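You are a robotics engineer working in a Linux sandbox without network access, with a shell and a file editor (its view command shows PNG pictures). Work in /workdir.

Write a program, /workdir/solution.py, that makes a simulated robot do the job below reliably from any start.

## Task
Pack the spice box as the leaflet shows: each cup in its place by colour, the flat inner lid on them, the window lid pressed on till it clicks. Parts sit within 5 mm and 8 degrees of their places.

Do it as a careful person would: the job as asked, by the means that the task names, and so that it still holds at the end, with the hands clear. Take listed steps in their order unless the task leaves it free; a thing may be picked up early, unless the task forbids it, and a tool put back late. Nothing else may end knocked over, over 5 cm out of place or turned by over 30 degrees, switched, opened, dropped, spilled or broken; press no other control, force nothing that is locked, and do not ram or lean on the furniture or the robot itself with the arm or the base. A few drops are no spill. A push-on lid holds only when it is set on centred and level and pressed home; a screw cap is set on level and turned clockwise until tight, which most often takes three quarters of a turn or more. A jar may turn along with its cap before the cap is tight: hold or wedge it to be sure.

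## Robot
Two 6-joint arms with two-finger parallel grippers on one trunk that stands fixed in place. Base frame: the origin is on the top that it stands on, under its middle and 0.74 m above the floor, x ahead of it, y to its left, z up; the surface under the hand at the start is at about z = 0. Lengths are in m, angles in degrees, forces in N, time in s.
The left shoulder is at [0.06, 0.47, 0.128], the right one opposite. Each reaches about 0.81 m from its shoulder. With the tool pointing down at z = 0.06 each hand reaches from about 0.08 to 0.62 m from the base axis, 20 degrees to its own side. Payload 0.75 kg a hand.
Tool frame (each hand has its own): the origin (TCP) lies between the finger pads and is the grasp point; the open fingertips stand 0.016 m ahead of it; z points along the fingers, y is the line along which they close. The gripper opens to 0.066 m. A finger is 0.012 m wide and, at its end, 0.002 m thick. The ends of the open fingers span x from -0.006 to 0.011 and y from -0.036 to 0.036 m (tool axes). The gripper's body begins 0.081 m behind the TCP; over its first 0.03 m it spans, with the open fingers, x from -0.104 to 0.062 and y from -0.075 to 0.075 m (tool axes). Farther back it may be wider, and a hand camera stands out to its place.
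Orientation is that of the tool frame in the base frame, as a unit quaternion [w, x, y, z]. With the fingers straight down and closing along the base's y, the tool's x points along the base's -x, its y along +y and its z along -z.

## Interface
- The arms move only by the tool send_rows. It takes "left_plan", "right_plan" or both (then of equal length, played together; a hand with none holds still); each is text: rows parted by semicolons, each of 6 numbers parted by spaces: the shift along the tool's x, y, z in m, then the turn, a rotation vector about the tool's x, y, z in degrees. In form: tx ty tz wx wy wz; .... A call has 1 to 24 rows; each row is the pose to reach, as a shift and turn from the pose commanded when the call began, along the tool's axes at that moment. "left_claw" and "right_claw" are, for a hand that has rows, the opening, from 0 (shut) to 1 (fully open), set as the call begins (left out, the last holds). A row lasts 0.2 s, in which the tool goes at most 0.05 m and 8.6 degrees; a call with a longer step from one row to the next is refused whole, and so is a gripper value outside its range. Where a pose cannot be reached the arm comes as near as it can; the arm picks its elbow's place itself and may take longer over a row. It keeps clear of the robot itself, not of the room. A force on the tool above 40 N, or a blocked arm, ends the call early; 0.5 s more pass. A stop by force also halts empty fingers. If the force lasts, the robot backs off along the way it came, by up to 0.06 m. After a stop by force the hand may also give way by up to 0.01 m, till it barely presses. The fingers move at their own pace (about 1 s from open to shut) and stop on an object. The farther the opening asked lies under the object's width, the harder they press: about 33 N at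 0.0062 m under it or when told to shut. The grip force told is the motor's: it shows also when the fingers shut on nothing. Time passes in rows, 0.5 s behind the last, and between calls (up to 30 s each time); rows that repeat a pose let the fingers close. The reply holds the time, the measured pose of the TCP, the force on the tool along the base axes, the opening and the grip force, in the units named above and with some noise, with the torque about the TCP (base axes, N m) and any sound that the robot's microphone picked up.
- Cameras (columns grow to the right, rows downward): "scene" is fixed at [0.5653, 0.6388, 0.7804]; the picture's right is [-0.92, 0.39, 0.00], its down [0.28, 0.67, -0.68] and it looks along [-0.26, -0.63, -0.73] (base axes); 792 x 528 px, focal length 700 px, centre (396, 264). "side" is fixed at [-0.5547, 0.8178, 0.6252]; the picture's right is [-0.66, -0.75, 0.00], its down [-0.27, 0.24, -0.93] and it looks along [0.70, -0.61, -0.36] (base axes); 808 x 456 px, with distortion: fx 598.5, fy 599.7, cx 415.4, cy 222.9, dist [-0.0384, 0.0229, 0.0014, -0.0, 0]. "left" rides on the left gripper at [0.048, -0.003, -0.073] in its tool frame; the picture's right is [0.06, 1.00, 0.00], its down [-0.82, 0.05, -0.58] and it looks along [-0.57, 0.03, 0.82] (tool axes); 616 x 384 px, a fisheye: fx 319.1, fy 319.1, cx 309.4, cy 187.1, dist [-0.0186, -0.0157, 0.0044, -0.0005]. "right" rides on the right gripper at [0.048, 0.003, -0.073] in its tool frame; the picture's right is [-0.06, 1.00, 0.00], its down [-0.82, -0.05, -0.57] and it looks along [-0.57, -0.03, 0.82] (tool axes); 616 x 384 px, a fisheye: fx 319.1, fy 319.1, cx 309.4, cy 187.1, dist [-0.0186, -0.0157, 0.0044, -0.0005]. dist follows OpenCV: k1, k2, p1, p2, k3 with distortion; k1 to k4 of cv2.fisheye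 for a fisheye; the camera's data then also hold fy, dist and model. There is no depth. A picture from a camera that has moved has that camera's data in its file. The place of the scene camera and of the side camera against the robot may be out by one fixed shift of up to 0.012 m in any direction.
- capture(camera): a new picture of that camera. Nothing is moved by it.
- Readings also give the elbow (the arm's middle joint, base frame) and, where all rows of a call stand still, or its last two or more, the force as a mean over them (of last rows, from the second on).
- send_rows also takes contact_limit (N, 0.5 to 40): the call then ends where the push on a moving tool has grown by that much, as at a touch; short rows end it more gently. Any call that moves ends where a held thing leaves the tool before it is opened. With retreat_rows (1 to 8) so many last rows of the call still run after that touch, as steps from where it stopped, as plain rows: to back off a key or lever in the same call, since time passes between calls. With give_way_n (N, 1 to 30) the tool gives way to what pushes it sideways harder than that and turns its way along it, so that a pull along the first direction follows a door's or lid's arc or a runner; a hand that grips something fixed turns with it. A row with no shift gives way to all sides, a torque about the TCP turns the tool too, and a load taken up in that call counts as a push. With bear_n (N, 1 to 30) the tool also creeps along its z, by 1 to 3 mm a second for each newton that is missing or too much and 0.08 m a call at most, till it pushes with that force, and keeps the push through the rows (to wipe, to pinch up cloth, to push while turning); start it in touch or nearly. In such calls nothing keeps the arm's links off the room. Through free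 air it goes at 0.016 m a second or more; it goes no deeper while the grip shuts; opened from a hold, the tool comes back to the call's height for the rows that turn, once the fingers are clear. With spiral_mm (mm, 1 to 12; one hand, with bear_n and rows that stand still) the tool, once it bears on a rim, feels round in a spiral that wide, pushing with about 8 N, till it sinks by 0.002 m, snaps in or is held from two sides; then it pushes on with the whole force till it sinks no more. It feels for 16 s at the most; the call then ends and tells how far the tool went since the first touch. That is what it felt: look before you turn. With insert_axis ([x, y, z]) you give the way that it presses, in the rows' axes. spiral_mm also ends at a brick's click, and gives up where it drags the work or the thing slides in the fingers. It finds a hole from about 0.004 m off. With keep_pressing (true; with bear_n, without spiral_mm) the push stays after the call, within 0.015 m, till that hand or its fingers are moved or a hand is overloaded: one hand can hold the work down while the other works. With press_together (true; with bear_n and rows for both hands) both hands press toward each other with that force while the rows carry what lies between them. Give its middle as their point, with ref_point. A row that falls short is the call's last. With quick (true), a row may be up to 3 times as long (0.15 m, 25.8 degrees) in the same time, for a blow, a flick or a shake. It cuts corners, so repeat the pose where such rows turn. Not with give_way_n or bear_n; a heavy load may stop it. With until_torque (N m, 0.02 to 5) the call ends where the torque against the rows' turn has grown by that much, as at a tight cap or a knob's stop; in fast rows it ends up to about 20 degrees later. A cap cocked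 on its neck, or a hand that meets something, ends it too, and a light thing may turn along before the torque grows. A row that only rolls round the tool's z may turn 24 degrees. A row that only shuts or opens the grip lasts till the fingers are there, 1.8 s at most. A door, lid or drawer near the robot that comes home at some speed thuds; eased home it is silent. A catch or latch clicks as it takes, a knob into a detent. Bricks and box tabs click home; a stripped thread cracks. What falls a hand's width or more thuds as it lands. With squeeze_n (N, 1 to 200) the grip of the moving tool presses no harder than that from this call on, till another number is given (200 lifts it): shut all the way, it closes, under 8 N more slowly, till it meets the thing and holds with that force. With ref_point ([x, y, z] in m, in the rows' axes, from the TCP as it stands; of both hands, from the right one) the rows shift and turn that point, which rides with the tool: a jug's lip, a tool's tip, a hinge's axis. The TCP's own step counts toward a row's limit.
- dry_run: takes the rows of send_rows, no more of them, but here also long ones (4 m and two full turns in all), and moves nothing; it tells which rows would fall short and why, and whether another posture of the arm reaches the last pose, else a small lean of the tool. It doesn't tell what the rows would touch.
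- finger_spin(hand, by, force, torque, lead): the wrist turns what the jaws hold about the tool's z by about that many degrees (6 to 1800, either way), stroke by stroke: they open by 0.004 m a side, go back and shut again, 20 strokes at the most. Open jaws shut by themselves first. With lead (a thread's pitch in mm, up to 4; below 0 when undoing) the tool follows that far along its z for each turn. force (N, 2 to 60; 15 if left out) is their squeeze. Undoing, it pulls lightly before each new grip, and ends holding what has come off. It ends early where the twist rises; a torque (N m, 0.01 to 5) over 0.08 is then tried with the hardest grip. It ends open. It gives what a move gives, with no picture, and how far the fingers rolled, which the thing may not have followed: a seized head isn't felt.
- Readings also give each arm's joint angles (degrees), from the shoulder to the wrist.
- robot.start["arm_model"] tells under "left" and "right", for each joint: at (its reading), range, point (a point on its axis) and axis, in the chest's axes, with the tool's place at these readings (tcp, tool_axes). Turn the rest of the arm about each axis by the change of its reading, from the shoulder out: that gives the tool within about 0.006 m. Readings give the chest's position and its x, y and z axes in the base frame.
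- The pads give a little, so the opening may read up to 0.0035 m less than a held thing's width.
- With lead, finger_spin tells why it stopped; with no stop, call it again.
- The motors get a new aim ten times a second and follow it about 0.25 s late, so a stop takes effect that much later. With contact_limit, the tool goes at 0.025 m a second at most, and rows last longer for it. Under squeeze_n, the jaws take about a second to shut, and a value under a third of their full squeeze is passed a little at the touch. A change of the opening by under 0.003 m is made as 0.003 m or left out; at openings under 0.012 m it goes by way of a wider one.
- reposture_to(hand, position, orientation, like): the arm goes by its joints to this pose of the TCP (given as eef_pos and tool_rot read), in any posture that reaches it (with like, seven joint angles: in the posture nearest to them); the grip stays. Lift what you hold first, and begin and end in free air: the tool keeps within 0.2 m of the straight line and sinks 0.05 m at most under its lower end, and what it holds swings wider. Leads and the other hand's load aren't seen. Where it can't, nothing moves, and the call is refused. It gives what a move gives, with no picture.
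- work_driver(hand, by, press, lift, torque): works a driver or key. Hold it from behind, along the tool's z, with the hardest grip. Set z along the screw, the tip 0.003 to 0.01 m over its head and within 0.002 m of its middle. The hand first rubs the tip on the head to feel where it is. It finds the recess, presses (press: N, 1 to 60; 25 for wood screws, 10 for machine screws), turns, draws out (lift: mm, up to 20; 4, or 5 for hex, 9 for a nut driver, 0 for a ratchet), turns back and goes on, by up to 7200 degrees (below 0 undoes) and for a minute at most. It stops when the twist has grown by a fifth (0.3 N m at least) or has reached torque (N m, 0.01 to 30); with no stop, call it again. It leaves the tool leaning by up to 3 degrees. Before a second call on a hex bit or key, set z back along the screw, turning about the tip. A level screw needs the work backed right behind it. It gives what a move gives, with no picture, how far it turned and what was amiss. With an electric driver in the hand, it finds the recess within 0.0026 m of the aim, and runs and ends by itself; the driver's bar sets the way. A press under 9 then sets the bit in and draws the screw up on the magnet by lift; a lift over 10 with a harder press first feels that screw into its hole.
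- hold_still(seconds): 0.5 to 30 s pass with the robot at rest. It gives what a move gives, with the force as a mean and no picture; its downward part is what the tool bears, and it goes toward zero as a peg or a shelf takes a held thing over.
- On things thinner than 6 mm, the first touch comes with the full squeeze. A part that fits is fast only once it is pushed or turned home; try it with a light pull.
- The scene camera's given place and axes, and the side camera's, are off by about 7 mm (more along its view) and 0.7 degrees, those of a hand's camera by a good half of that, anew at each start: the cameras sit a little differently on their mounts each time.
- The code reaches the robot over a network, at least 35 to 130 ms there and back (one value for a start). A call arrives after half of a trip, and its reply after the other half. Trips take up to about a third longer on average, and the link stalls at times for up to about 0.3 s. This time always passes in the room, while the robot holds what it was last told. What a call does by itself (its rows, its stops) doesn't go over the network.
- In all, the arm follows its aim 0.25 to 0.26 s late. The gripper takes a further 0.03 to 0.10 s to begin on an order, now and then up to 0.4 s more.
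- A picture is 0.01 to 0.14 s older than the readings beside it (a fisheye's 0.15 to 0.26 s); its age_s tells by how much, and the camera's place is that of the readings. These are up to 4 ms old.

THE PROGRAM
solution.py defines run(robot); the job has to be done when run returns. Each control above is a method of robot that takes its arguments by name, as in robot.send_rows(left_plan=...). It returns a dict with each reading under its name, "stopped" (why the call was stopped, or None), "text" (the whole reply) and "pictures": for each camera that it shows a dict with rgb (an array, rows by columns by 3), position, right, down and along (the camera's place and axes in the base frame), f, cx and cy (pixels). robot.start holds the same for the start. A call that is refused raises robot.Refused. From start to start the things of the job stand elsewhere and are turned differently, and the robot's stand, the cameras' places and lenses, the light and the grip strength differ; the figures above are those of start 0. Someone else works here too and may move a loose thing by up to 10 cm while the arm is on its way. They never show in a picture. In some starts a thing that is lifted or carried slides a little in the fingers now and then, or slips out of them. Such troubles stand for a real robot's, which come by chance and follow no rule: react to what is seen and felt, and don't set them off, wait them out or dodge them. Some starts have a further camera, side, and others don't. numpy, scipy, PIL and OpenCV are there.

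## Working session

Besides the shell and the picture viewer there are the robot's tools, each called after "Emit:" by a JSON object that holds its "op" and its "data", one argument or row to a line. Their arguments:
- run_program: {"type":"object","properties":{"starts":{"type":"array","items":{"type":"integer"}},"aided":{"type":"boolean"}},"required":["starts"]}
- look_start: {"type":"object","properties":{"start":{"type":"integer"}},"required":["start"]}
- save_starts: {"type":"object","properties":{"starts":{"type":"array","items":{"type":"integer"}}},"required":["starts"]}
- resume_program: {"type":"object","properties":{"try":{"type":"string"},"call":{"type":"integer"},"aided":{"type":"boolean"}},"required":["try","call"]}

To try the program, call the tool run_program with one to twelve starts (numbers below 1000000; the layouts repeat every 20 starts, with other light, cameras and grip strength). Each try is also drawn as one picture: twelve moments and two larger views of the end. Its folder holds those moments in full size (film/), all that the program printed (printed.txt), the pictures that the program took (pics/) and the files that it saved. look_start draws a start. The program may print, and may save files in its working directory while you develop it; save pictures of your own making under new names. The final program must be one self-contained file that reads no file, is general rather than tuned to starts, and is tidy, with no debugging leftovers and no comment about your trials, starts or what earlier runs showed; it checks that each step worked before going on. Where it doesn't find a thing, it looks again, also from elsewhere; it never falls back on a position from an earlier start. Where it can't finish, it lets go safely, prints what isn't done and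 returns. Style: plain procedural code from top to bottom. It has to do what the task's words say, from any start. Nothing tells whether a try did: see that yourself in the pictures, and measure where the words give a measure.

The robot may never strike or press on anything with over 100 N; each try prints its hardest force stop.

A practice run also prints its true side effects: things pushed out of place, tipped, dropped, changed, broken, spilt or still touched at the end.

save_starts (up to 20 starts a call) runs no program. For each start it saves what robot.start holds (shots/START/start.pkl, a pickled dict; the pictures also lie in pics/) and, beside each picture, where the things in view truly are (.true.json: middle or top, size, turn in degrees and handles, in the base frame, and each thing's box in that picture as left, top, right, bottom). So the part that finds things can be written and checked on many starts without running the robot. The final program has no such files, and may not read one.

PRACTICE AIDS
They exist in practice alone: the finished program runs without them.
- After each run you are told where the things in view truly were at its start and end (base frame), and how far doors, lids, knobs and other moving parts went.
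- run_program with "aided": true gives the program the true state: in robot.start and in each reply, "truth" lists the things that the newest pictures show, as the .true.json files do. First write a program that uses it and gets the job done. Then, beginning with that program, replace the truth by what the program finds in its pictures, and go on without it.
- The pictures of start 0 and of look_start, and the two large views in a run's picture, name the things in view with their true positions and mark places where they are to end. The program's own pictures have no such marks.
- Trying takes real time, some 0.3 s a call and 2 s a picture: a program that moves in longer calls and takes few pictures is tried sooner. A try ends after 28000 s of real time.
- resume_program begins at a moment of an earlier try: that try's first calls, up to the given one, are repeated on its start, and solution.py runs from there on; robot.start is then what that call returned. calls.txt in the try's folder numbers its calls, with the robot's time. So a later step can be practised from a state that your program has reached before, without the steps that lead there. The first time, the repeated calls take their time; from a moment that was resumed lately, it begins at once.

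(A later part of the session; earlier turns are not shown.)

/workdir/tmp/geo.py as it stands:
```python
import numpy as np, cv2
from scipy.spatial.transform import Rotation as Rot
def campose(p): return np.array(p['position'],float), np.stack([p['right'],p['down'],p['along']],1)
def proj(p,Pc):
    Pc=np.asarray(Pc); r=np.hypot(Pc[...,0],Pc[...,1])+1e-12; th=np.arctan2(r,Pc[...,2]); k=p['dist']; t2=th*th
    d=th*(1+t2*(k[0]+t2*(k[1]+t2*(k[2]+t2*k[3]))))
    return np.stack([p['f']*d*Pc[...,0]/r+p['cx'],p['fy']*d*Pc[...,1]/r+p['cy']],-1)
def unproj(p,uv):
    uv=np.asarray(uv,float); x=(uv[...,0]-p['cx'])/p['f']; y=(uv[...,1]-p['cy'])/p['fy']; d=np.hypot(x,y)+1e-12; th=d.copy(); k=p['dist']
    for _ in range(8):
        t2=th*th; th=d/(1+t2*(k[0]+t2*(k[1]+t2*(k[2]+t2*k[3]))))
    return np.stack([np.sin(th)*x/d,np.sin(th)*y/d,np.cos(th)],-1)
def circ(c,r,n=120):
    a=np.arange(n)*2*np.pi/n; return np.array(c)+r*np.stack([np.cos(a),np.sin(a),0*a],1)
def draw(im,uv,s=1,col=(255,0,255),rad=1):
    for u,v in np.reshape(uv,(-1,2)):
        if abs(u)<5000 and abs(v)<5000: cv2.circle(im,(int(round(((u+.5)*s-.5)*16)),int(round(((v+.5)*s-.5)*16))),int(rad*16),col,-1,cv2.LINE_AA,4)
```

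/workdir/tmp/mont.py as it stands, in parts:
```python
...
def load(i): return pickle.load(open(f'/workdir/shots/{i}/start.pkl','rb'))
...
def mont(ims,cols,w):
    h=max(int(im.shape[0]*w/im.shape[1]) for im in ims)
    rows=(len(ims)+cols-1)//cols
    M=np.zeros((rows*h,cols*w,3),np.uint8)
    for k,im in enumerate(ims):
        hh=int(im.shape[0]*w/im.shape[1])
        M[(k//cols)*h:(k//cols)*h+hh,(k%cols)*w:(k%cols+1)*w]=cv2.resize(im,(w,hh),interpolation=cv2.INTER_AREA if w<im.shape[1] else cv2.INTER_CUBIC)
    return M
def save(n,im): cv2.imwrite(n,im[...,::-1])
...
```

View /workdir/tmp/l.png

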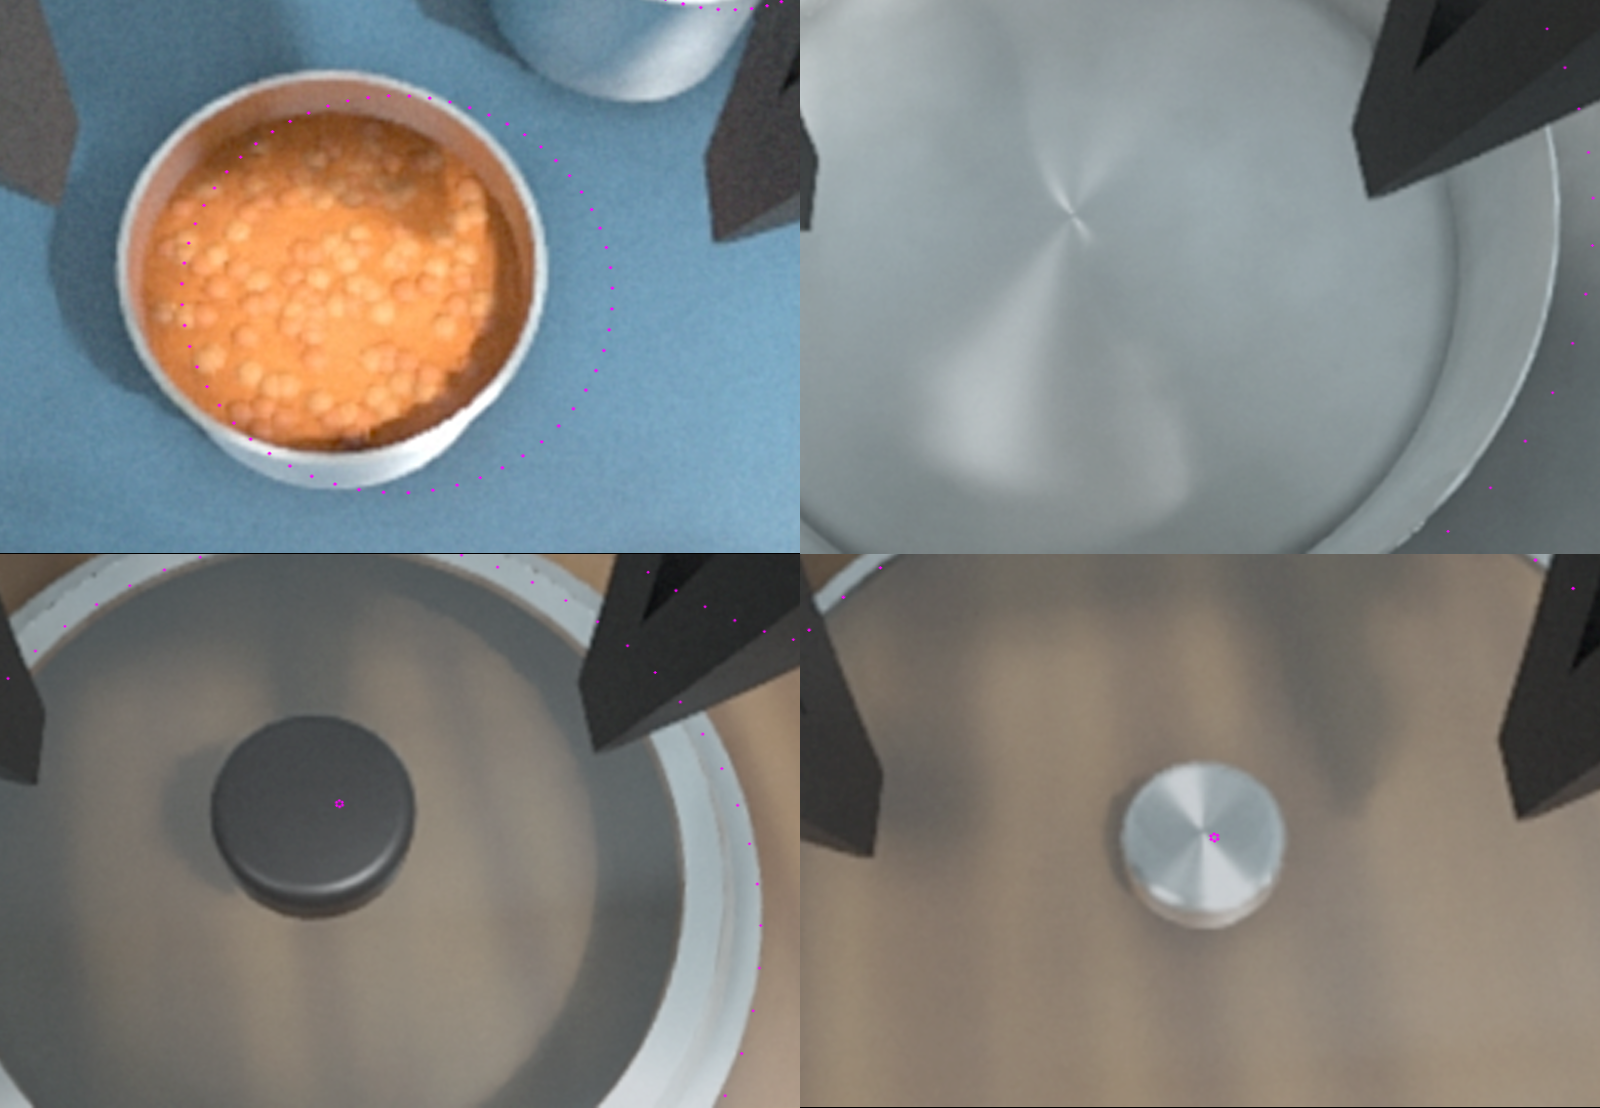

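```bash
cd /workdir; cat > solution.py <<'E'
import numpy as np, pickle, time
from scipy.spatial.transform import Rotation as Rot
LOG=[]
def pose(r,h):
    q=r[h+'_tool_rot']; return np.array(r[h+'_eef_pos']), Rot.from_quat([q[1],q[2],q[3],q[0]]).as_matrix()
def orient(yaw,lean):
    return (Rot.from_euler('z',yaw,degrees=True)*Rot.from_euler('y',180-lean,degrees=True)).as_matrix()
def run(robot):
    cmd={h:pose(robot.start,h) for h in('left','right')}
    last={}
    LOG.append(('start',{k:v for k,v in robot.start.items()}))
    T={t['name']:np.array(t['centre']) for t in robot.start['truth']}
    def go(h,p,R,claw=None,step=0.025,hold=1):
        p0,R0=cmd[h]; p=np.array(p,float)
        d=R0.T@(p-p0); w=Rot.from_matrix(R0.T@R).as_rotvec(degrees=True)
        n=int(max(1,np.ceil(np.linalg.norm(d)/step),np.ceil(np.linalg.norm(w)/8)))
        rows=[np.r_[d,w]*min(1,(i+1)/n) for i in range(n+hold)]
        kw={h+'_plan':'; '.join(' '.join('%.5f'%v for v in r) for r in rows)}
        if claw is not None: kw[h+'_claw']=claw
        r=robot.send_rows(**kw); cmd[h]=(p,R); last.update(r)
        if r['stopped']: print(h,p,r['stopped'])
        LOG.append(('go',h,p,R,dict(r)))
        return r
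    def cap(c):
        r=robot.capture(camera=c); LOG.append(('cap',c,r['pictures'][c],dict(last))); return r
    def hold(h,s):
        r=robot.hold_still(seconds=s); last.update(r); LOG.append(('hold',h,*cmd[h],dict(r)))
    t=T['spice cup tray']*[1,1,0]; b=T['spice box']*[1,1,0]
    go('right',[0.3,-0.3,0.22],orient(0,0))
    for d,y,l in [((-.12,0,.22),0,0),((-.05,0,.22),0,-20),((-.08,-.07,.2),0,-10),((-.08,.07,.2),0,-10),((-.04,0,.12),0,0),((0,.05,.14),-45,0),((0,.05,.14),-90,0),((0,-.05,.14),45,0),((0,-.05,.14),90,0),((0,-.05,.09),0,0),((-.075,-.09,.09),0,0),((-.075,.09,.09),0,0),((-.04,0,.11),0,0)]:
        go('left',t+d,orient(y,l)); cap('left')
    for k in range(5): hold('left',1.0)
    cap('left')
    c=t+(-.04,0,.11)
    for d,y,l in [((.02,0,0),0,0),((-.02,0,0),0,0),((0,.02,0),0,0),((0,-.02,0),0,0),((0,0,.02),0,0),((0,0,-.02),0,0),((0,0,0),10,0),((0,0,0),-10,0),((0,0,0),0,8),((0,0,0),0,-8)]:
        go('left',c+d,orient(y,l)); go('left',c,orient(0,0),step=0.005); cap('left')
    for k in range(5): go('left',c,orient(0,0),hold=4)
    cap('left')
    go('left',[0.3,0.35,0.22],orient(0,0))
    go('right',[0.27,-0.05,0.22],orient(80,0)); cap('right')
    go('right',b+(0,-.03,.2),orient(90,0)); cap('right')
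    for a in (120,60,0,-60):
        go('right',b+(-.03*np.cos(np.radians(a)),-.03*np.sin(np.radians(a)),.12),orient(a,0)); cap('right')
    go('right',[0.25,-0.15,0.22],orient(0,-10)); cap('right')
    go('right',[0.28,-0.33,0.22],orient(0,-10)); cap('right')
    go('right',[0.36,-0.48,0.22],orient(0,-10)); cap('right')
    pickle.dump(LOG,open('log.pkl','wb'))
E
```

```text
(no output)
```

Emit:
{"op": "run_program", "data": {
  "starts": [21,43,8],
  "aided": true
}}

```text
start 21: the program ran to its end; ended at 101 s after 88 calls; force stops 0; side effects: none; picture: runs/003_start21/film.png
truly, at the start (base frame, m): spice box middle [0.325, -0.07, 0.024], turned -90.0 degrees; turmeric cup middle [0.263, 0.115, 0.022], turned 97.0 degrees; chilli powder cup middle [0.34, 0.242, 0.022], turned 92.0 degrees; cardamom cup middle [0.422, 0.102, 0.022], turned 92.0 degrees; urad dal cup middle [0.251, 0.199, 0.022], turned -131.0 degrees; mustard seed cup middle [0.415, 0.292, 0.022], turned 92.0 degrees; masoor dal cup middle [0.344, 0.146, 0.022], turned 92.0 degrees; cumin cup middle [0.262, 0.286, 0.022], turned 92.0 degrees; flat inner lid middle [0.477, -0.481, 0.016], turned -179.0 degrees; window lid middle [0.317, -0.289, 0.033], turned 90.0 degrees; spice cup tray middle [0.34, 0.194, 0.006], turned -88.0 degrees; lid board middle [0.375, -0.365, 0.004], turned -90.0 degrees; spice box leaflet middle [0.62, 0.04, 0.133], turned -90.0 degrees; blue napkin middle [0.342, 0.469, 0.014], its own corners [[0.364, 0.5, 0.001], [0.417, 0.448, 0.002], [0.39, 0.417, 0.009], [0.25, 0.551, 0.001]], 33% lying open
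truly, at the end (base frame, m): spice box middle [0.325, -0.07, 0.024], turned -90.0 degrees; turmeric cup middle [0.263, 0.115, 0.022], turned 97.0 degrees; chilli powder cup middle [0.34, 0.242, 0.022], turned 92.0 degrees; cardamom cup middle [0.422, 0.102, 0.022], turned 92.0 degrees; urad dal cup middle [0.251, 0.199, 0.022], turned -131.0 degrees; mustard seed cup middle [0.415, 0.292, 0.022], turned 92.0 degrees; masoor dal cup middle [0.344, 0.146, 0.022], turned 92.0 degrees; cumin cup middle [0.262, 0.286, 0.022], turned 92.0 degrees; flat inner lid middle [0.477, -0.481, 0.016], turned -179.0 degrees; window lid middle [0.317, -0.289, 0.033], turned 90.0 degrees; blue napkin middle [0.342, 0.469, 0.014], its own corners [[0.364, 0.5, 0.001], [0.417, 0.448, 0.002], [0.39, 0.417, 0.009], [0.25, 0.551, 0.001]], 33% lying open; lid board middle [0.375, -0.365, 0.004], turned -90.0 degrees; spice cup tray middle [0.34, 0.194, 0.006], turned -88.0 degrees; folded red t-shirt middle [0.162, -0.719, 0.031], turned -89.0 degrees; folded teal t-shirt middle [0.165, -0.715, 0.01], turned -91.0 degrees

start 43: the program ran to its end; ended at 95 s after 88 calls; force stops 0; side effects: none; picture: runs/003_start43/film.png
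truly, at the start (base frame, m): spice box middle [0.283, -0.064, 0.024], turned 175.0 degrees; turmeric cup middle [0.248, 0.117, 0.022], turned 86.0 degrees; chilli powder cup middle [0.336, 0.253, 0.022], turned 86.0 degrees; cardamom cup middle [0.401, 0.105, 0.022], turned 86.0 degrees; urad dal cup middle [0.256, 0.211, 0.022], turned 86.0 degrees; mustard seed cup middle [0.416, 0.294, 0.022], turned 86.0 degrees; masoor dal cup middle [0.329, 0.158, 0.022], turned 86.0 degrees; cumin cup middle [0.263, 0.306, 0.022], turned 86.0 degrees; flat inner lid middle [0.443, -0.507, 0.016], turned 6.0 degrees; window lid middle [0.317, -0.289, 0.033], turned 90.0 degrees; spice cup tray middle [0.331, 0.206, 0.006], turned -94.0 degrees; lid board middle [0.375, -0.365, 0.004], turned -90.0 degrees; spice box leaflet middle [0.618, 0.055, 0.133], turned -90.0 degrees; blue napkin middle [0.343, 0.469, 0.014], its own corners [[0.364, 0.499, 0.001], [0.418, 0.447, 0.002], [0.39, 0.417, 0.009], [0.251, 0.551, 0.001]], 33% lying open
truly, at the end (base frame, m): spice box middle [0.283, -0.064, 0.024], turned 175.0 degrees; turmeric cup middle [0.248, 0.117, 0.022], turned 86.0 degrees; chilli powder cup middle [0.336, 0.253, 0.022], turned 86.0 degrees; cardamom cup middle [0.401, 0.105, 0.022], turned 86.0 degrees; urad dal cup middle [0.256, 0.211, 0.022], turned 86.0 degrees; mustard seed cup middle [0.416, 0.294, 0.022], turned 86.0 degrees; masoor dal cup middle [0.329, 0.158, 0.022], turned 86.0 degrees; cumin cup middle [0.263, 0.306, 0.022], turned 86.0 degrees; flat inner lid middle [0.443, -0.507, 0.016], turned 6.0 degrees; window lid middle [0.317, -0.289, 0.033], turned 90.0 degrees; lid board middle [0.375, -0.365, 0.004], turned -90.0 degrees; blue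 napkin middle [0.343, 0.469, 0.014], its own corners [[0.364, 0.499, 0.001], [0.418, 0.447, 0.002], [0.39, 0.417, 0.009], [0.251, 0.551, 0.001]], 33% lying open; spice cup tray middle [0.331, 0.206, 0.006], turned -94.0 degrees; folded red t-shirt middle [0.162, -0.719, 0.031], turned -89.0 degrees; folded teal t-shirt middle [0.165, -0.715, 0.01], turned -91.0 degrees; spice box leaflet middle [0.618, 0.055, 0.133], turned -90.0 degrees

start 8: the program ran to its end; ended at 96 s after 88 calls; force stops 0; side effects: none; picture: runs/003_start8/film.png
truly, at the start (base frame, m): spice box middle [0.331, -0.104, 0.024], turned -179.0 degrees; turmeric cup middle [0.302, 0.06, 0.022], turned 91.0 degrees; chilli powder cup middle [0.377, 0.204, 0.022], turned 91.0 degrees; cardamom cup middle [0.455, 0.062, 0.022], turned 91.0 degrees; urad dal cup middle [0.301, 0.155, 0.022], turned 91.0 degrees; mustard seed cup middle [0.453, 0.252, 0.022], turned 91.0 degrees; masoor dal cup middle [0.378, 0.108, 0.022], turned 91.0 degrees; cumin cup middle [0.288, 0.268, 0.022], turned 123.0 degrees; flat inner lid middle [0.438, -0.528, 0.016], turned 84.0 degrees; window lid middle [0.331, -0.357, 0.033], turned 84.0 degrees; spice cup tray middle [0.376, 0.156, 0.006], turned -89.0 degrees; spice box leaflet middle [0.62, -0.01, 0.133], turned -90.0 degrees; lid board middle [0.381, -0.438, 0.004], turned -96.0 degrees; blue napkin middle [0.342, 0.419, 0.014], its own corners [[0.364, 0.45, 0.001], [0.418, 0.398, 0.002], [0.39, 0.367, 0.009], [0.25, 0.501, 0.001]], 33% lying open
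truly, at the end (base frame, m): spice box middle [0.331, -0.104, 0.024], turned -179.0 degrees; turmeric cup middle [0.302, 0.06, 0.022], turned 91.0 degrees; chilli powder cup middle [0.377, 0.204, 0.022], turned 91.0 degrees; cardamom cup middle [0.455, 0.062, 0.022], turned 91.0 degrees; urad dal cup middle [0.301, 0.155, 0.022], turned 91.0 degrees; mustard seed cup middle [0.453, 0.252, 0.022], turned 91.0 degrees; masoor dal cup middle [0.378, 0.108, 0.022], turned 91.0 degrees; cumin cup middle [0.288, 0.268, 0.022], turned 123.0 degrees; flat inner lid middle [0.438, -0.528, 0.016], turned 84.0 degrees; window lid middle [0.331, -0.357, 0.033], turned 84.0 degrees; lid board middle [0.381, -0.438, 0.004], turned -96.0 degrees; blue napkin middle [0.342, 0.419, 0.014], its own corners [[0.364, 0.45, 0.001], [0.418, 0.398, 0.002], [0.39, 0.367, 0.009], [0.25, 0.501, 0.001]], 33% lying open; spice cup tray middle [0.376, 0.156, 0.006], turned -89.0 degrees; folded red t-shirt middle [0.162, -0.769, 0.031], turned -89.0 degrees; folded teal t-shirt middle [0.165, -0.765, 0.01], turned -91.0 degrees
```

```bash
cd /workdir; cat > tmp/a.py <<'E'
import sys; sys.path.insert(0,'tmp')
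from mont import *; from geo import *
L=pickle.load(open('runs/002_start0/log.pkl','rb'))
P=[e[2]['pictures'][e[1]] for e in L if e[0]=='cap' and e[1]!='scene']
for i in range(0,20,3):
  s=load(i)
  for h in ('left','right'):
    q=s[h+'_tool_rot']; R=np.array(s['arm_model'][h]['tool_axes']).T; t,Rc=campose(s['pictures'][h])
    print(i,h,(R.T@(t-s[h+'_eef_pos'])).round(4),Rot.from_matrix(R.T@Rc).as_rotvec(degrees=True).round(2),s['pictures'][h]['cx'],s['pictures'][h]['dist'], s['arm_model'][h]['point'][1])
out=[]
for i in (8,11):
    p=P[i]; s=3
    im=cv2.resize(p['rgb'],None,fx=s,fy=s,interpolation=cv2.INTER_CUBIC)
    im=(255*(im/255.)**0.45).astype(np.uint8)
    for u in range(0,616,50): cv2.line(im,(u*s+1,0),(u*s+1,2000),(255,255,0),1); cv2.putText(im,str(u),(u*s+3,320),0,.6,(255,0,0),2)
    for v in range(0,384,50): cv2.line(im,(0,v*s+1),(2000,v*s+1),(255,255,0),1); cv2.putText(im,str(v),(860,v*s),0,.6,(255,0,0),2)
    out.append(im[300:])
save('tmp/l.png',mont(out,1,1400))
E
python3 tmp/a.py
```

```text
0 left [ 0.0476 -0.0019 -0.0728] [-28.09 -26.45  83.61] 309.4 [-0.0186 -0.0157  0.0044 -0.0005] [0.06, 0.47, 0.0]
0 right [ 0.0481  0.0039 -0.0729] [-26.89 -28.52  90.19] 309.4 [-0.0186 -0.0157  0.0044 -0.0005] [0.06, -0.47, 0.0]
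3 left [ 0.0479 -0.0038 -0.0727] [-28.03 -26.48  83.66] 309.4 [-0.0186 -0.0157  0.0044 -0.0005] [0.06, 0.47, 0.0]
3 right [ 0.0476  0.0025 -0.0731] [-26.83 -28.58  90.21] 309.4 [-0.0186 -0.0157  0.0044 -0.0005] [0.06, -0.47, 0.0]
6 left [ 0.0468 -0.0032 -0.073 ] [-28.09 -26.44  83.57] 309.4 [-0.0186 -0.0157  0.0044 -0.0005] [0.06, 0.47, 0.0]
6 right [ 0.0474  0.0029 -0.0732] [-26.86 -28.52  90.15] 309.4 [-0.0186 -0.0157  0.0044 -0.0005] [0.06, -0.47, 0.0]
9 left [ 0.0472 -0.0019 -0.0731] [-28.17 -26.46  83.56] 309.4 [-0.0186 -0.0157  0.0044 -0.0005] [0.06, 0.47, 0.0]
9 right [ 0.0476  0.0037 -0.0731] [-26.97 -28.54  90.14] 309.4 [-0.0186 -0.0157  0.0044 -0.0005] [0.06, -0.47, 0.0]
12 left [ 0.048  -0.0019 -0.0728] [-28.05 -26.49  83.61] 309.4 [-0.0186 -0.0157  0.0044 -0.0005] [0.06, 0.47, 0.0]
12 right [ 0.0484  0.0037 -0.0733] [-26.85 -28.59  90.19] 309.4 [-0.0186 -0.0157  0.0044 -0.0005] [0.06, -0.47, 0.0]
15 left [ 0.0471 -0.0036 -0.0729] [-28.09 -26.4   83.68] 309.4 [-0.0186 -0.0157  0.0044 -0.0005] [0.06, 0.47, 0.0]
15 right [ 0.0472  0.0023 -0.0733] [-26.88 -28.48  90.27] 309.4 [-0.0186 -0.0157  0.0044 -0.0005] [0.06, -0.47, 0.0]
18 left [ 0.0487 -0.0031 -0.0728] [-28.15 -26.3   83.58] 309.4 [-0.0186 -0.0157  0.0044 -0.0005] [0.06, 0.47, 0.0]
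18 right [ 0.0474  0.0023 -0.0717] [-26.93 -28.37  90.16] 309.4 [-0.0186 -0.0157  0.0044 -0.0005] [0.06, -0.47, 0.0]
```

View /workdir/tmp/l.png

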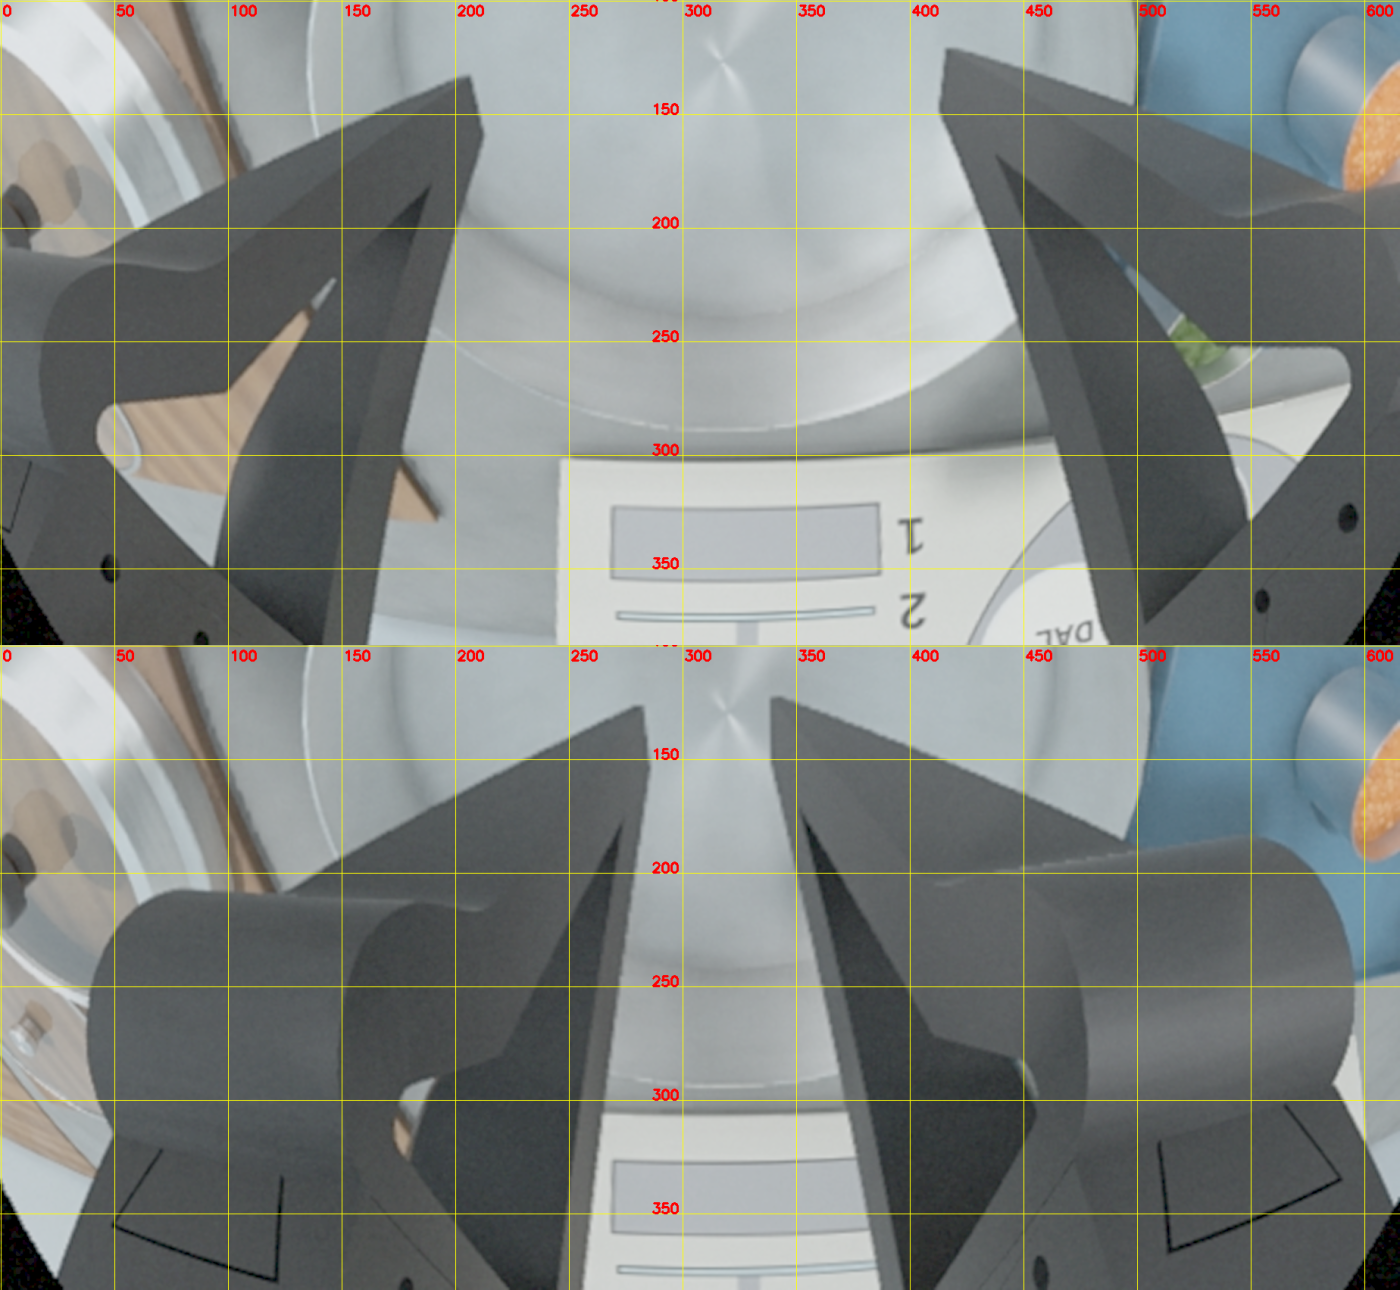

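```bash
cd /workdir
cat > tmp/a.py <<'E'
import sys; sys.path.insert(0,'tmp')
from mont import *; from geo import *
from scipy.optimize import least_squares
L=pickle.load(open('runs/003_start21/log.pkl','rb'))
for h in('left','right'):
  o=[]
  for e in L:
    if e[0]=='cap' and e[1]==h:
        s=e[3]; q=s[h+'_tool_rot']; R=Rot.from_quat([*q[1:],q[0]]).as_matrix(); t,Rc=campose(e[2]); o.append(np.r_[R.T@(t-s[h+'_eef_pos'])*1000,Rot.from_matrix(R.T@Rc).as_rotvec(degrees=True)])
  print(np.round(o,1)[:9].T)
L=pickle.load(open('runs/002_start0/log.pkl','rb'))
P=[e[2]['pictures'][e[1]] for e in L if e[0]=='cap' and e[1]!='scene']
Rm=Rot.from_rotvec([-26.88,-28.52,90.18],degrees=True).as_matrix()
def samp(g,uv): return cv2.remap(g,uv[...,0].astype('f4'),uv[...,1].astype('f4'),cv2.INTER_LINEAR,borderMode=cv2.BORDER_REPLICATE)
# hand-read corners
obs={8:(.066,[(212.5,159),(206.5,133)],[(412.5,149),(415.5,120.5)]),11:(.017,[(286,154),(282.5,126)],[(338.5,150),(338.5,123)])}
def res(x):
    r=[]
    for i,(o,a,b) in obs.items():
        for sg,uv in((-1,a),(1,b)):
            pts=np.array([[-x[3],sg*(o/2+x[4]),.016],[x[3],sg*(o/2+x[4]),.016]])
            r.append((proj(P[i],(pts-x[:3])@Rm)-uv).ravel())
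    return np.concatenate(r)
s=least_squares(res,[.048,.003,-.073,.006,0],x_scale=1e-3); print(s.x.round(4),s.fun.round(1))
t=s.x[:3]
for i,o,sg,uvs in((8,.066,-1,[(188,250),(162,383)]),(8,.066,1,[(451,250),(487,383)]),(11,.017,-1,[(272,250),(245,383)]),(11,.017,1,[(363,250),(397,383)])):
    for uv in uvs:
        d=Rm@unproj(P[i],uv); print('inner',i,sg,(t+d*(sg*o/2-t[1])/d[1]).round(4))
E
python3 tmp/a.py
```

```text
[[ 47.3  47.5  47.4  47.4  47.4  46.8  47.1  47.8  48.6]
 [ -3.5  -3.8  -3.6  -3.8  -3.6  -3.2  -2.4  -3.9  -3.3]
 [-72.8 -73.  -72.7 -72.9 -72.8 -73.  -72.8 -72.9 -73. ]
 [-28.1 -28.1 -28.1 -28.1 -28.  -28.1 -28.  -28.1 -28.1]
 [-26.4 -26.4 -26.5 -26.4 -26.5 -26.4 -26.4 -26.5 -26.5]
 [ 83.6  83.6  83.7  83.6  83.6  83.7  83.6  83.7  83.4]]
[[ 48.1  48.   48.5  47.8  47.3  47.2  47.3  47.3  47. ]
 [  2.1   2.6   2.8   2.1   2.6   2.9   2.6   2.5   2.8]
 [-73.  -73.  -72.3 -73.2 -73.2 -72.7 -72.8 -73.4 -73.1]
 [-27.  -26.9 -27.  -26.8 -26.9 -26.9 -26.9 -26.9 -26.8]
 [-28.6 -28.6 -28.4 -28.5 -28.5 -28.5 -28.6 -28.5 -28.5]
 [ 90.2  90.2  90.1  90.2  90.2  90.2  90.3  90.2  90.2]]
[ 0.0441  0.0021 -0.0728  0.0049 -0.0001] [ 0.2 -0.3  0.1 -0.7  0.2 -0.6  0.1  0.7 -0.4 -0.2  0.1  0.   0.1  1.1
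 -0.4  0. ]
inner 8 -1 [-0.0121 -0.033  -0.0187]
inner 8 -1 [-0.0182 -0.033  -0.0538]
inner 8 1 [-0.0107  0.033  -0.024 ]
inner 8 1 [-0.015   0.033  -0.0575]
inner 11 -1 [-0.0033 -0.0085 -0.0274]
inner 11 -1 [ 0.0045 -0.0085 -0.0591]
inner 11 1 [ 0.0063  0.0085 -0.0375]
inner 11 1 [ 0.0144  0.0085 -0.0631]
```

```bash
cd /workdir; cat >> tmp/geo.py <<'E'
def samp(g,uv): return cv2.remap(g,np.ascontiguousarray(uv[...,0],'f4'),np.ascontiguousarray(uv[...,1],'f4'),cv2.INTER_LINEAR,borderMode=cv2.BORDER_REPLICATE)
RM={'left':Rot.from_rotvec([-28.09,-26.44,83.6],degrees=True).as_matrix(),'right':Rot.from_rotvec([-26.9,-28.52,90.2],degrees=True).as_matrix()}
E
cat > tmp/fing.py <<'E'
import sys; sys.path.insert(0,'tmp')
from mont import *; from geo import *
from scipy.optimize import least_squares
from scipy.ndimage import gaussian_filter1d
L=pickle.load(open('runs/002_start0/log.pkl','rb'))
P=[e[2]['pictures'][e[1]] for e in L if e[0]=='cap' and e[1]!='scene']
data=[(P[i],o,0,'right') for i,o in ((8,.066),(9,.0497),(10,.033),(11,.0167),(7,.066),(16,.066))]+[(P[i],.066,1,'left') for i in (0,4)]
def model(m,o):
    pts=[];tan=[]
    for sg in(-1,1):
        A=np.array([-m[0],o/2+m[1],.016]);B=np.array([m[0],o/2+m[1],.016]);C=np.array([m[2],o/2+m[3],-.04]);D=np.array([m[0],o/2+m[4],.016]);E=np.array([m[5],o/2+m[6],-.02])
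        for a,b,s in((C,A,np.linspace(0,.93,14)),(A,B,np.linspace(.2,.8,5)),(D,E,np.linspace(.08,1,12))):
            pts.append((a+(b-a)*s[:,None])*[1,sg,1]); tan.append(np.tile((b-a)*[1,sg,1]*sg,(len(s),1)))
    return np.vstack(pts),np.vstack(tan)
def uvn(x,d):
    p,o,k,h=d; c=x[7+6*k:13+6*k]; R=Rot.from_rotvec(c[3:]).as_matrix()@RM[h]
    pts,tan=model(x,o); uv=proj(p,(pts-c[:3])@R); t=proj(p,(pts+tan*.01-c[:3])@R)-uv; t/=np.linalg.norm(t,axis=1)[:,None]
    return uv,np.stack([t[:,1],-t[:,0]],1)
x=np.r_[.0049,0,-.011,.002,.001,.014,.016, .0441,.0021,-.0728,0,0,0, .044,-.003,-.073,0,0,0]
x0=x.copy()
for reach in(22,12,6,3,2):
    M=[]
    for d in data:
        uv,n=uvn(x,d); s=np.arange(-reach-2,reach+2.01,.1); g=d[0]['rgb'].astype('f4').mean(2)
        pr=gaussian_filter1d(samp(g,uv[:,None]+n[:,None]*s[:,None]),8,axis=1,order=1)
        M.append(uv+n*s[pr.argmax(1)][:,None])
    def res(x):
        r=[((uvn(x,d)[0]-m)*uvn(x,d)[1]).sum(1) for d,m in zip(data,M)]
        return np.concatenate(r+[x[10:13]/.007,x[16:19]/.007])
    s=least_squares(res,x,x_scale=1e-3,loss='soft_l1',f_scale=.5); x=s.x; print((x*1000).round(2),np.median(abs(s.fun)))
print(s.fun[:62].round(1))
E
python3 tmp/fing.py
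```

```text
[  4.95   0.11 -25.46   5.81   2.01  12.34  17.53  44.57   1.71 -73.4
  -4.71  -0.8    1.85  43.52  -3.99 -72.5   -2.79   0.72   7.58] 0.17313506031504966
[  5.     0.08 -25.46   5.86   2.03  12.29  17.67  44.43   1.73 -73.32
  -4.53   0.59   1.97  43.59  -4.39 -71.81  -2.75  -0.95   2.47] 0.15680746311694024
[  5.03   0.09 -25.46   5.84   1.86  12.11  17.93  44.36   1.71 -73.41
  -4.59   1.21   1.86  43.55  -4.57 -71.82  -4.15  -1.57   1.09] 0.15169541916702894
[  5.03   0.1  -25.43   5.82   1.8   12.14  17.77  44.31   1.71 -73.46
  -4.58   1.72   1.77  43.56  -4.56 -71.81  -4.07  -1.82   1.06] 0.13941788551884374
[  5.     0.09 -25.42   5.83   1.92  12.17  17.81  44.38   1.72 -73.4
  -4.48   0.97   1.85  43.55  -4.53 -71.85  -4.02  -1.11   1.4 ] 0.12209428545325432
[ 0.   0.1  0.1 -0.6  0.1  0.1 -0.   0.1  0.1 -0.1  0.1 -0.1 -0.  -0.
  0.1 -0.1 -0.3 -0.2 -0.1  0.1  0.3 -0.  -0.   0.1 -0.  -0.1  0.1 -0.
  0.1 -3.1 -0.1  0.   0.1 -0.1 -0.2 -0.2 -0.2 -0.6 -0.1 -0.   0.1 -0.2
  0.1  0.2  0.1 -0.3 -0.  -0.1 -0.   0.1 -0.2 -0.  -0.1  0.1 -0.  -0.1
 -0.   0.   0.2 -0.1  0.2  0.1]
```

```bash
cd /workdir; cat >> tmp/geo.py <<'E'
from scipy.optimize import least_squares
from scipy.ndimage import gaussian_filter1d
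def fmodel(o):
    pts=[];tan=[]
    A=np.array([-.005,0,.016]);B=np.array([.005,0,.016]);C=np.array([-.0254,.0058,-.04]);D=np.array([.005,.0019,.016]);E=np.array([.0122,.0178,-.02])
    for sg in(-1,1):
        for a,b,s in((C,A,np.linspace(0,.93,14)),(A,B,np.linspace(.15,.85,6)),(D,E,np.linspace(.08,1,12))):
            pts.append((a+(b-a)*s[:,None]+[0,o/2,0])*[1,sg,1]); tan.append(np.tile((b-a)*[1,sg,1]*sg,(len(s),1)))
    return np.vstack(pts),np.vstack(tan)
def calib(ps,h,o=.066):
    p=ps[0]; g=np.mean([np.sqrt(q['rgb'].astype('f4').mean(2)) for q in ps],0); pts,tan=fmodel(o)
    def uvn(c):
        R=Rot.from_rotvec(c[3:]).as_matrix()@RM[h]; uv=proj(p,(pts-c[:3])@R); t=proj(p,(pts+tan*.01-c[:3])@R)-uv; t/=np.linalg.norm(t,axis=1)[:,None]
        return uv,np.stack([t[:,1],-t[:,0]],1)
    c0=np.r_[.0476,.003*(1 if h=='right' else -1),-.073,0,0,0]; uv,n=uvn(c0)
    G=np.stack(np.meshgrid(*[np.arange(-.012,.0121,.001)]*3),-1).reshape(-1,3)+c0[:3]
    UV=proj(p,(pts[None]-G[:,None])@RM[h]); gb=cv2.GaussianBlur(g,(0,0),1.5)
    sc=np.tanh((samp(gb,UV+2*n)-samp(gb,UV-2*n))/2).mean(1); c=np.r_[G[sc.argmax()],0,0,0]
    for reach in(4,2):
        uv,n=uvn(c); s=np.arange(-reach-1,reach+1.01,.1)
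        m=uv+n*s[gaussian_filter1d(samp(g*g,uv[:,None]+n[:,None]*s[:,None]),8,axis=1,order=1).argmax(1)][:,None]
        r=least_squares(lambda c:np.r_[((uvn(c)[0]-m)*n).sum(1),c[3:]/.007],c,x_scale=1e-3,loss='soft_l1',f_scale=.5); c=r.x
    return c,sc.max(),np.median(abs(r.fun))
def fmask(p,c,h,o):
    R=Rot.from_rotvec(c[3:]).as_matrix()@RM[h]; m=np.ones(p['rgb'].shape[:2],np.uint8)
    poly=np.array([[-.036,.009,-.07],[-.005,0,.016],[.005,0,.016],[.005,.002,.016],[.0135,.021,-.027],[.0135,.2,-.027],[-.036,.2,-.07]])
    poly=np.vstack([np.linspace(a,b,12) for a,b in zip(poly,np.roll(poly,-1,0))])+[0,o/2,0]
    for sg in(-1,1): cv2.fillPoly(m,[proj(p,(poly*[1,sg,1]-c[:3])@R).round().astype(np.int32)],0)
    return cv2.erode(m,np.ones((7,7),np.uint8),borderValue=0)
E
cat > tmp/a.py <<'E'
import sys; sys.path.insert(0,'tmp')
from mont import *; from geo import *
for h in('left','right'):
    C=[]
    for i in range(20):
        c,s,e=calib([load(i)['pictures'][h]],h); C.append(np.r_[c[:3]*1000,np.degrees(c[3:]),s,e])
    C=np.array(C); print(h,C.mean(0).round(2),C.std(0).round(2),C.min(0).round(2),C.max(0).round(2),sep='\n')
L=pickle.load(open('runs/002_start0/log.pkl','rb'))
P=[e[2]['pictures'][e[1]] for e in L if e[0]=='cap' and e[1]!='scene']
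c=calib([P[8]],'right')[0]
save('tmp/l.png',mont([np.where(fmask(P[i],c,'right',o)[...,None]>0,P[i]['rgb'],P[i]['rgb']//2+np.uint8([100,0,0])) for i,o in((8,.066),(11,.017))],2,500))
E
python3 tmp/a.py
```

```text
left
[ 4.513e+01 -3.090e+00 -7.225e+01 -1.500e-01 -2.000e-02 -1.600e-01
  7.500e-01  1.300e-01]
[3.15 2.42 4.35 0.18 0.18 0.16 0.06 0.03]
[ 40.28  -9.05 -79.82  -0.56  -0.27  -0.44   0.64   0.1 ]
[ 52.27   1.86 -58.65   0.18   0.36   0.14   0.86   0.2 ]
right
[ 45.21   3.24 -75.06   0.16  -0.16   0.12   0.87   0.11]
[3.98 2.43 4.96 0.22 0.23 0.23 0.04 0.02]
[ 3.580e+01 -2.390e+00 -8.291e+01 -1.700e-01 -4.700e-01 -4.500e-01
  7.600e-01  7.000e-02]
[ 52.29   9.28 -63.03   0.83   0.32   0.65   0.96   0.17]
```

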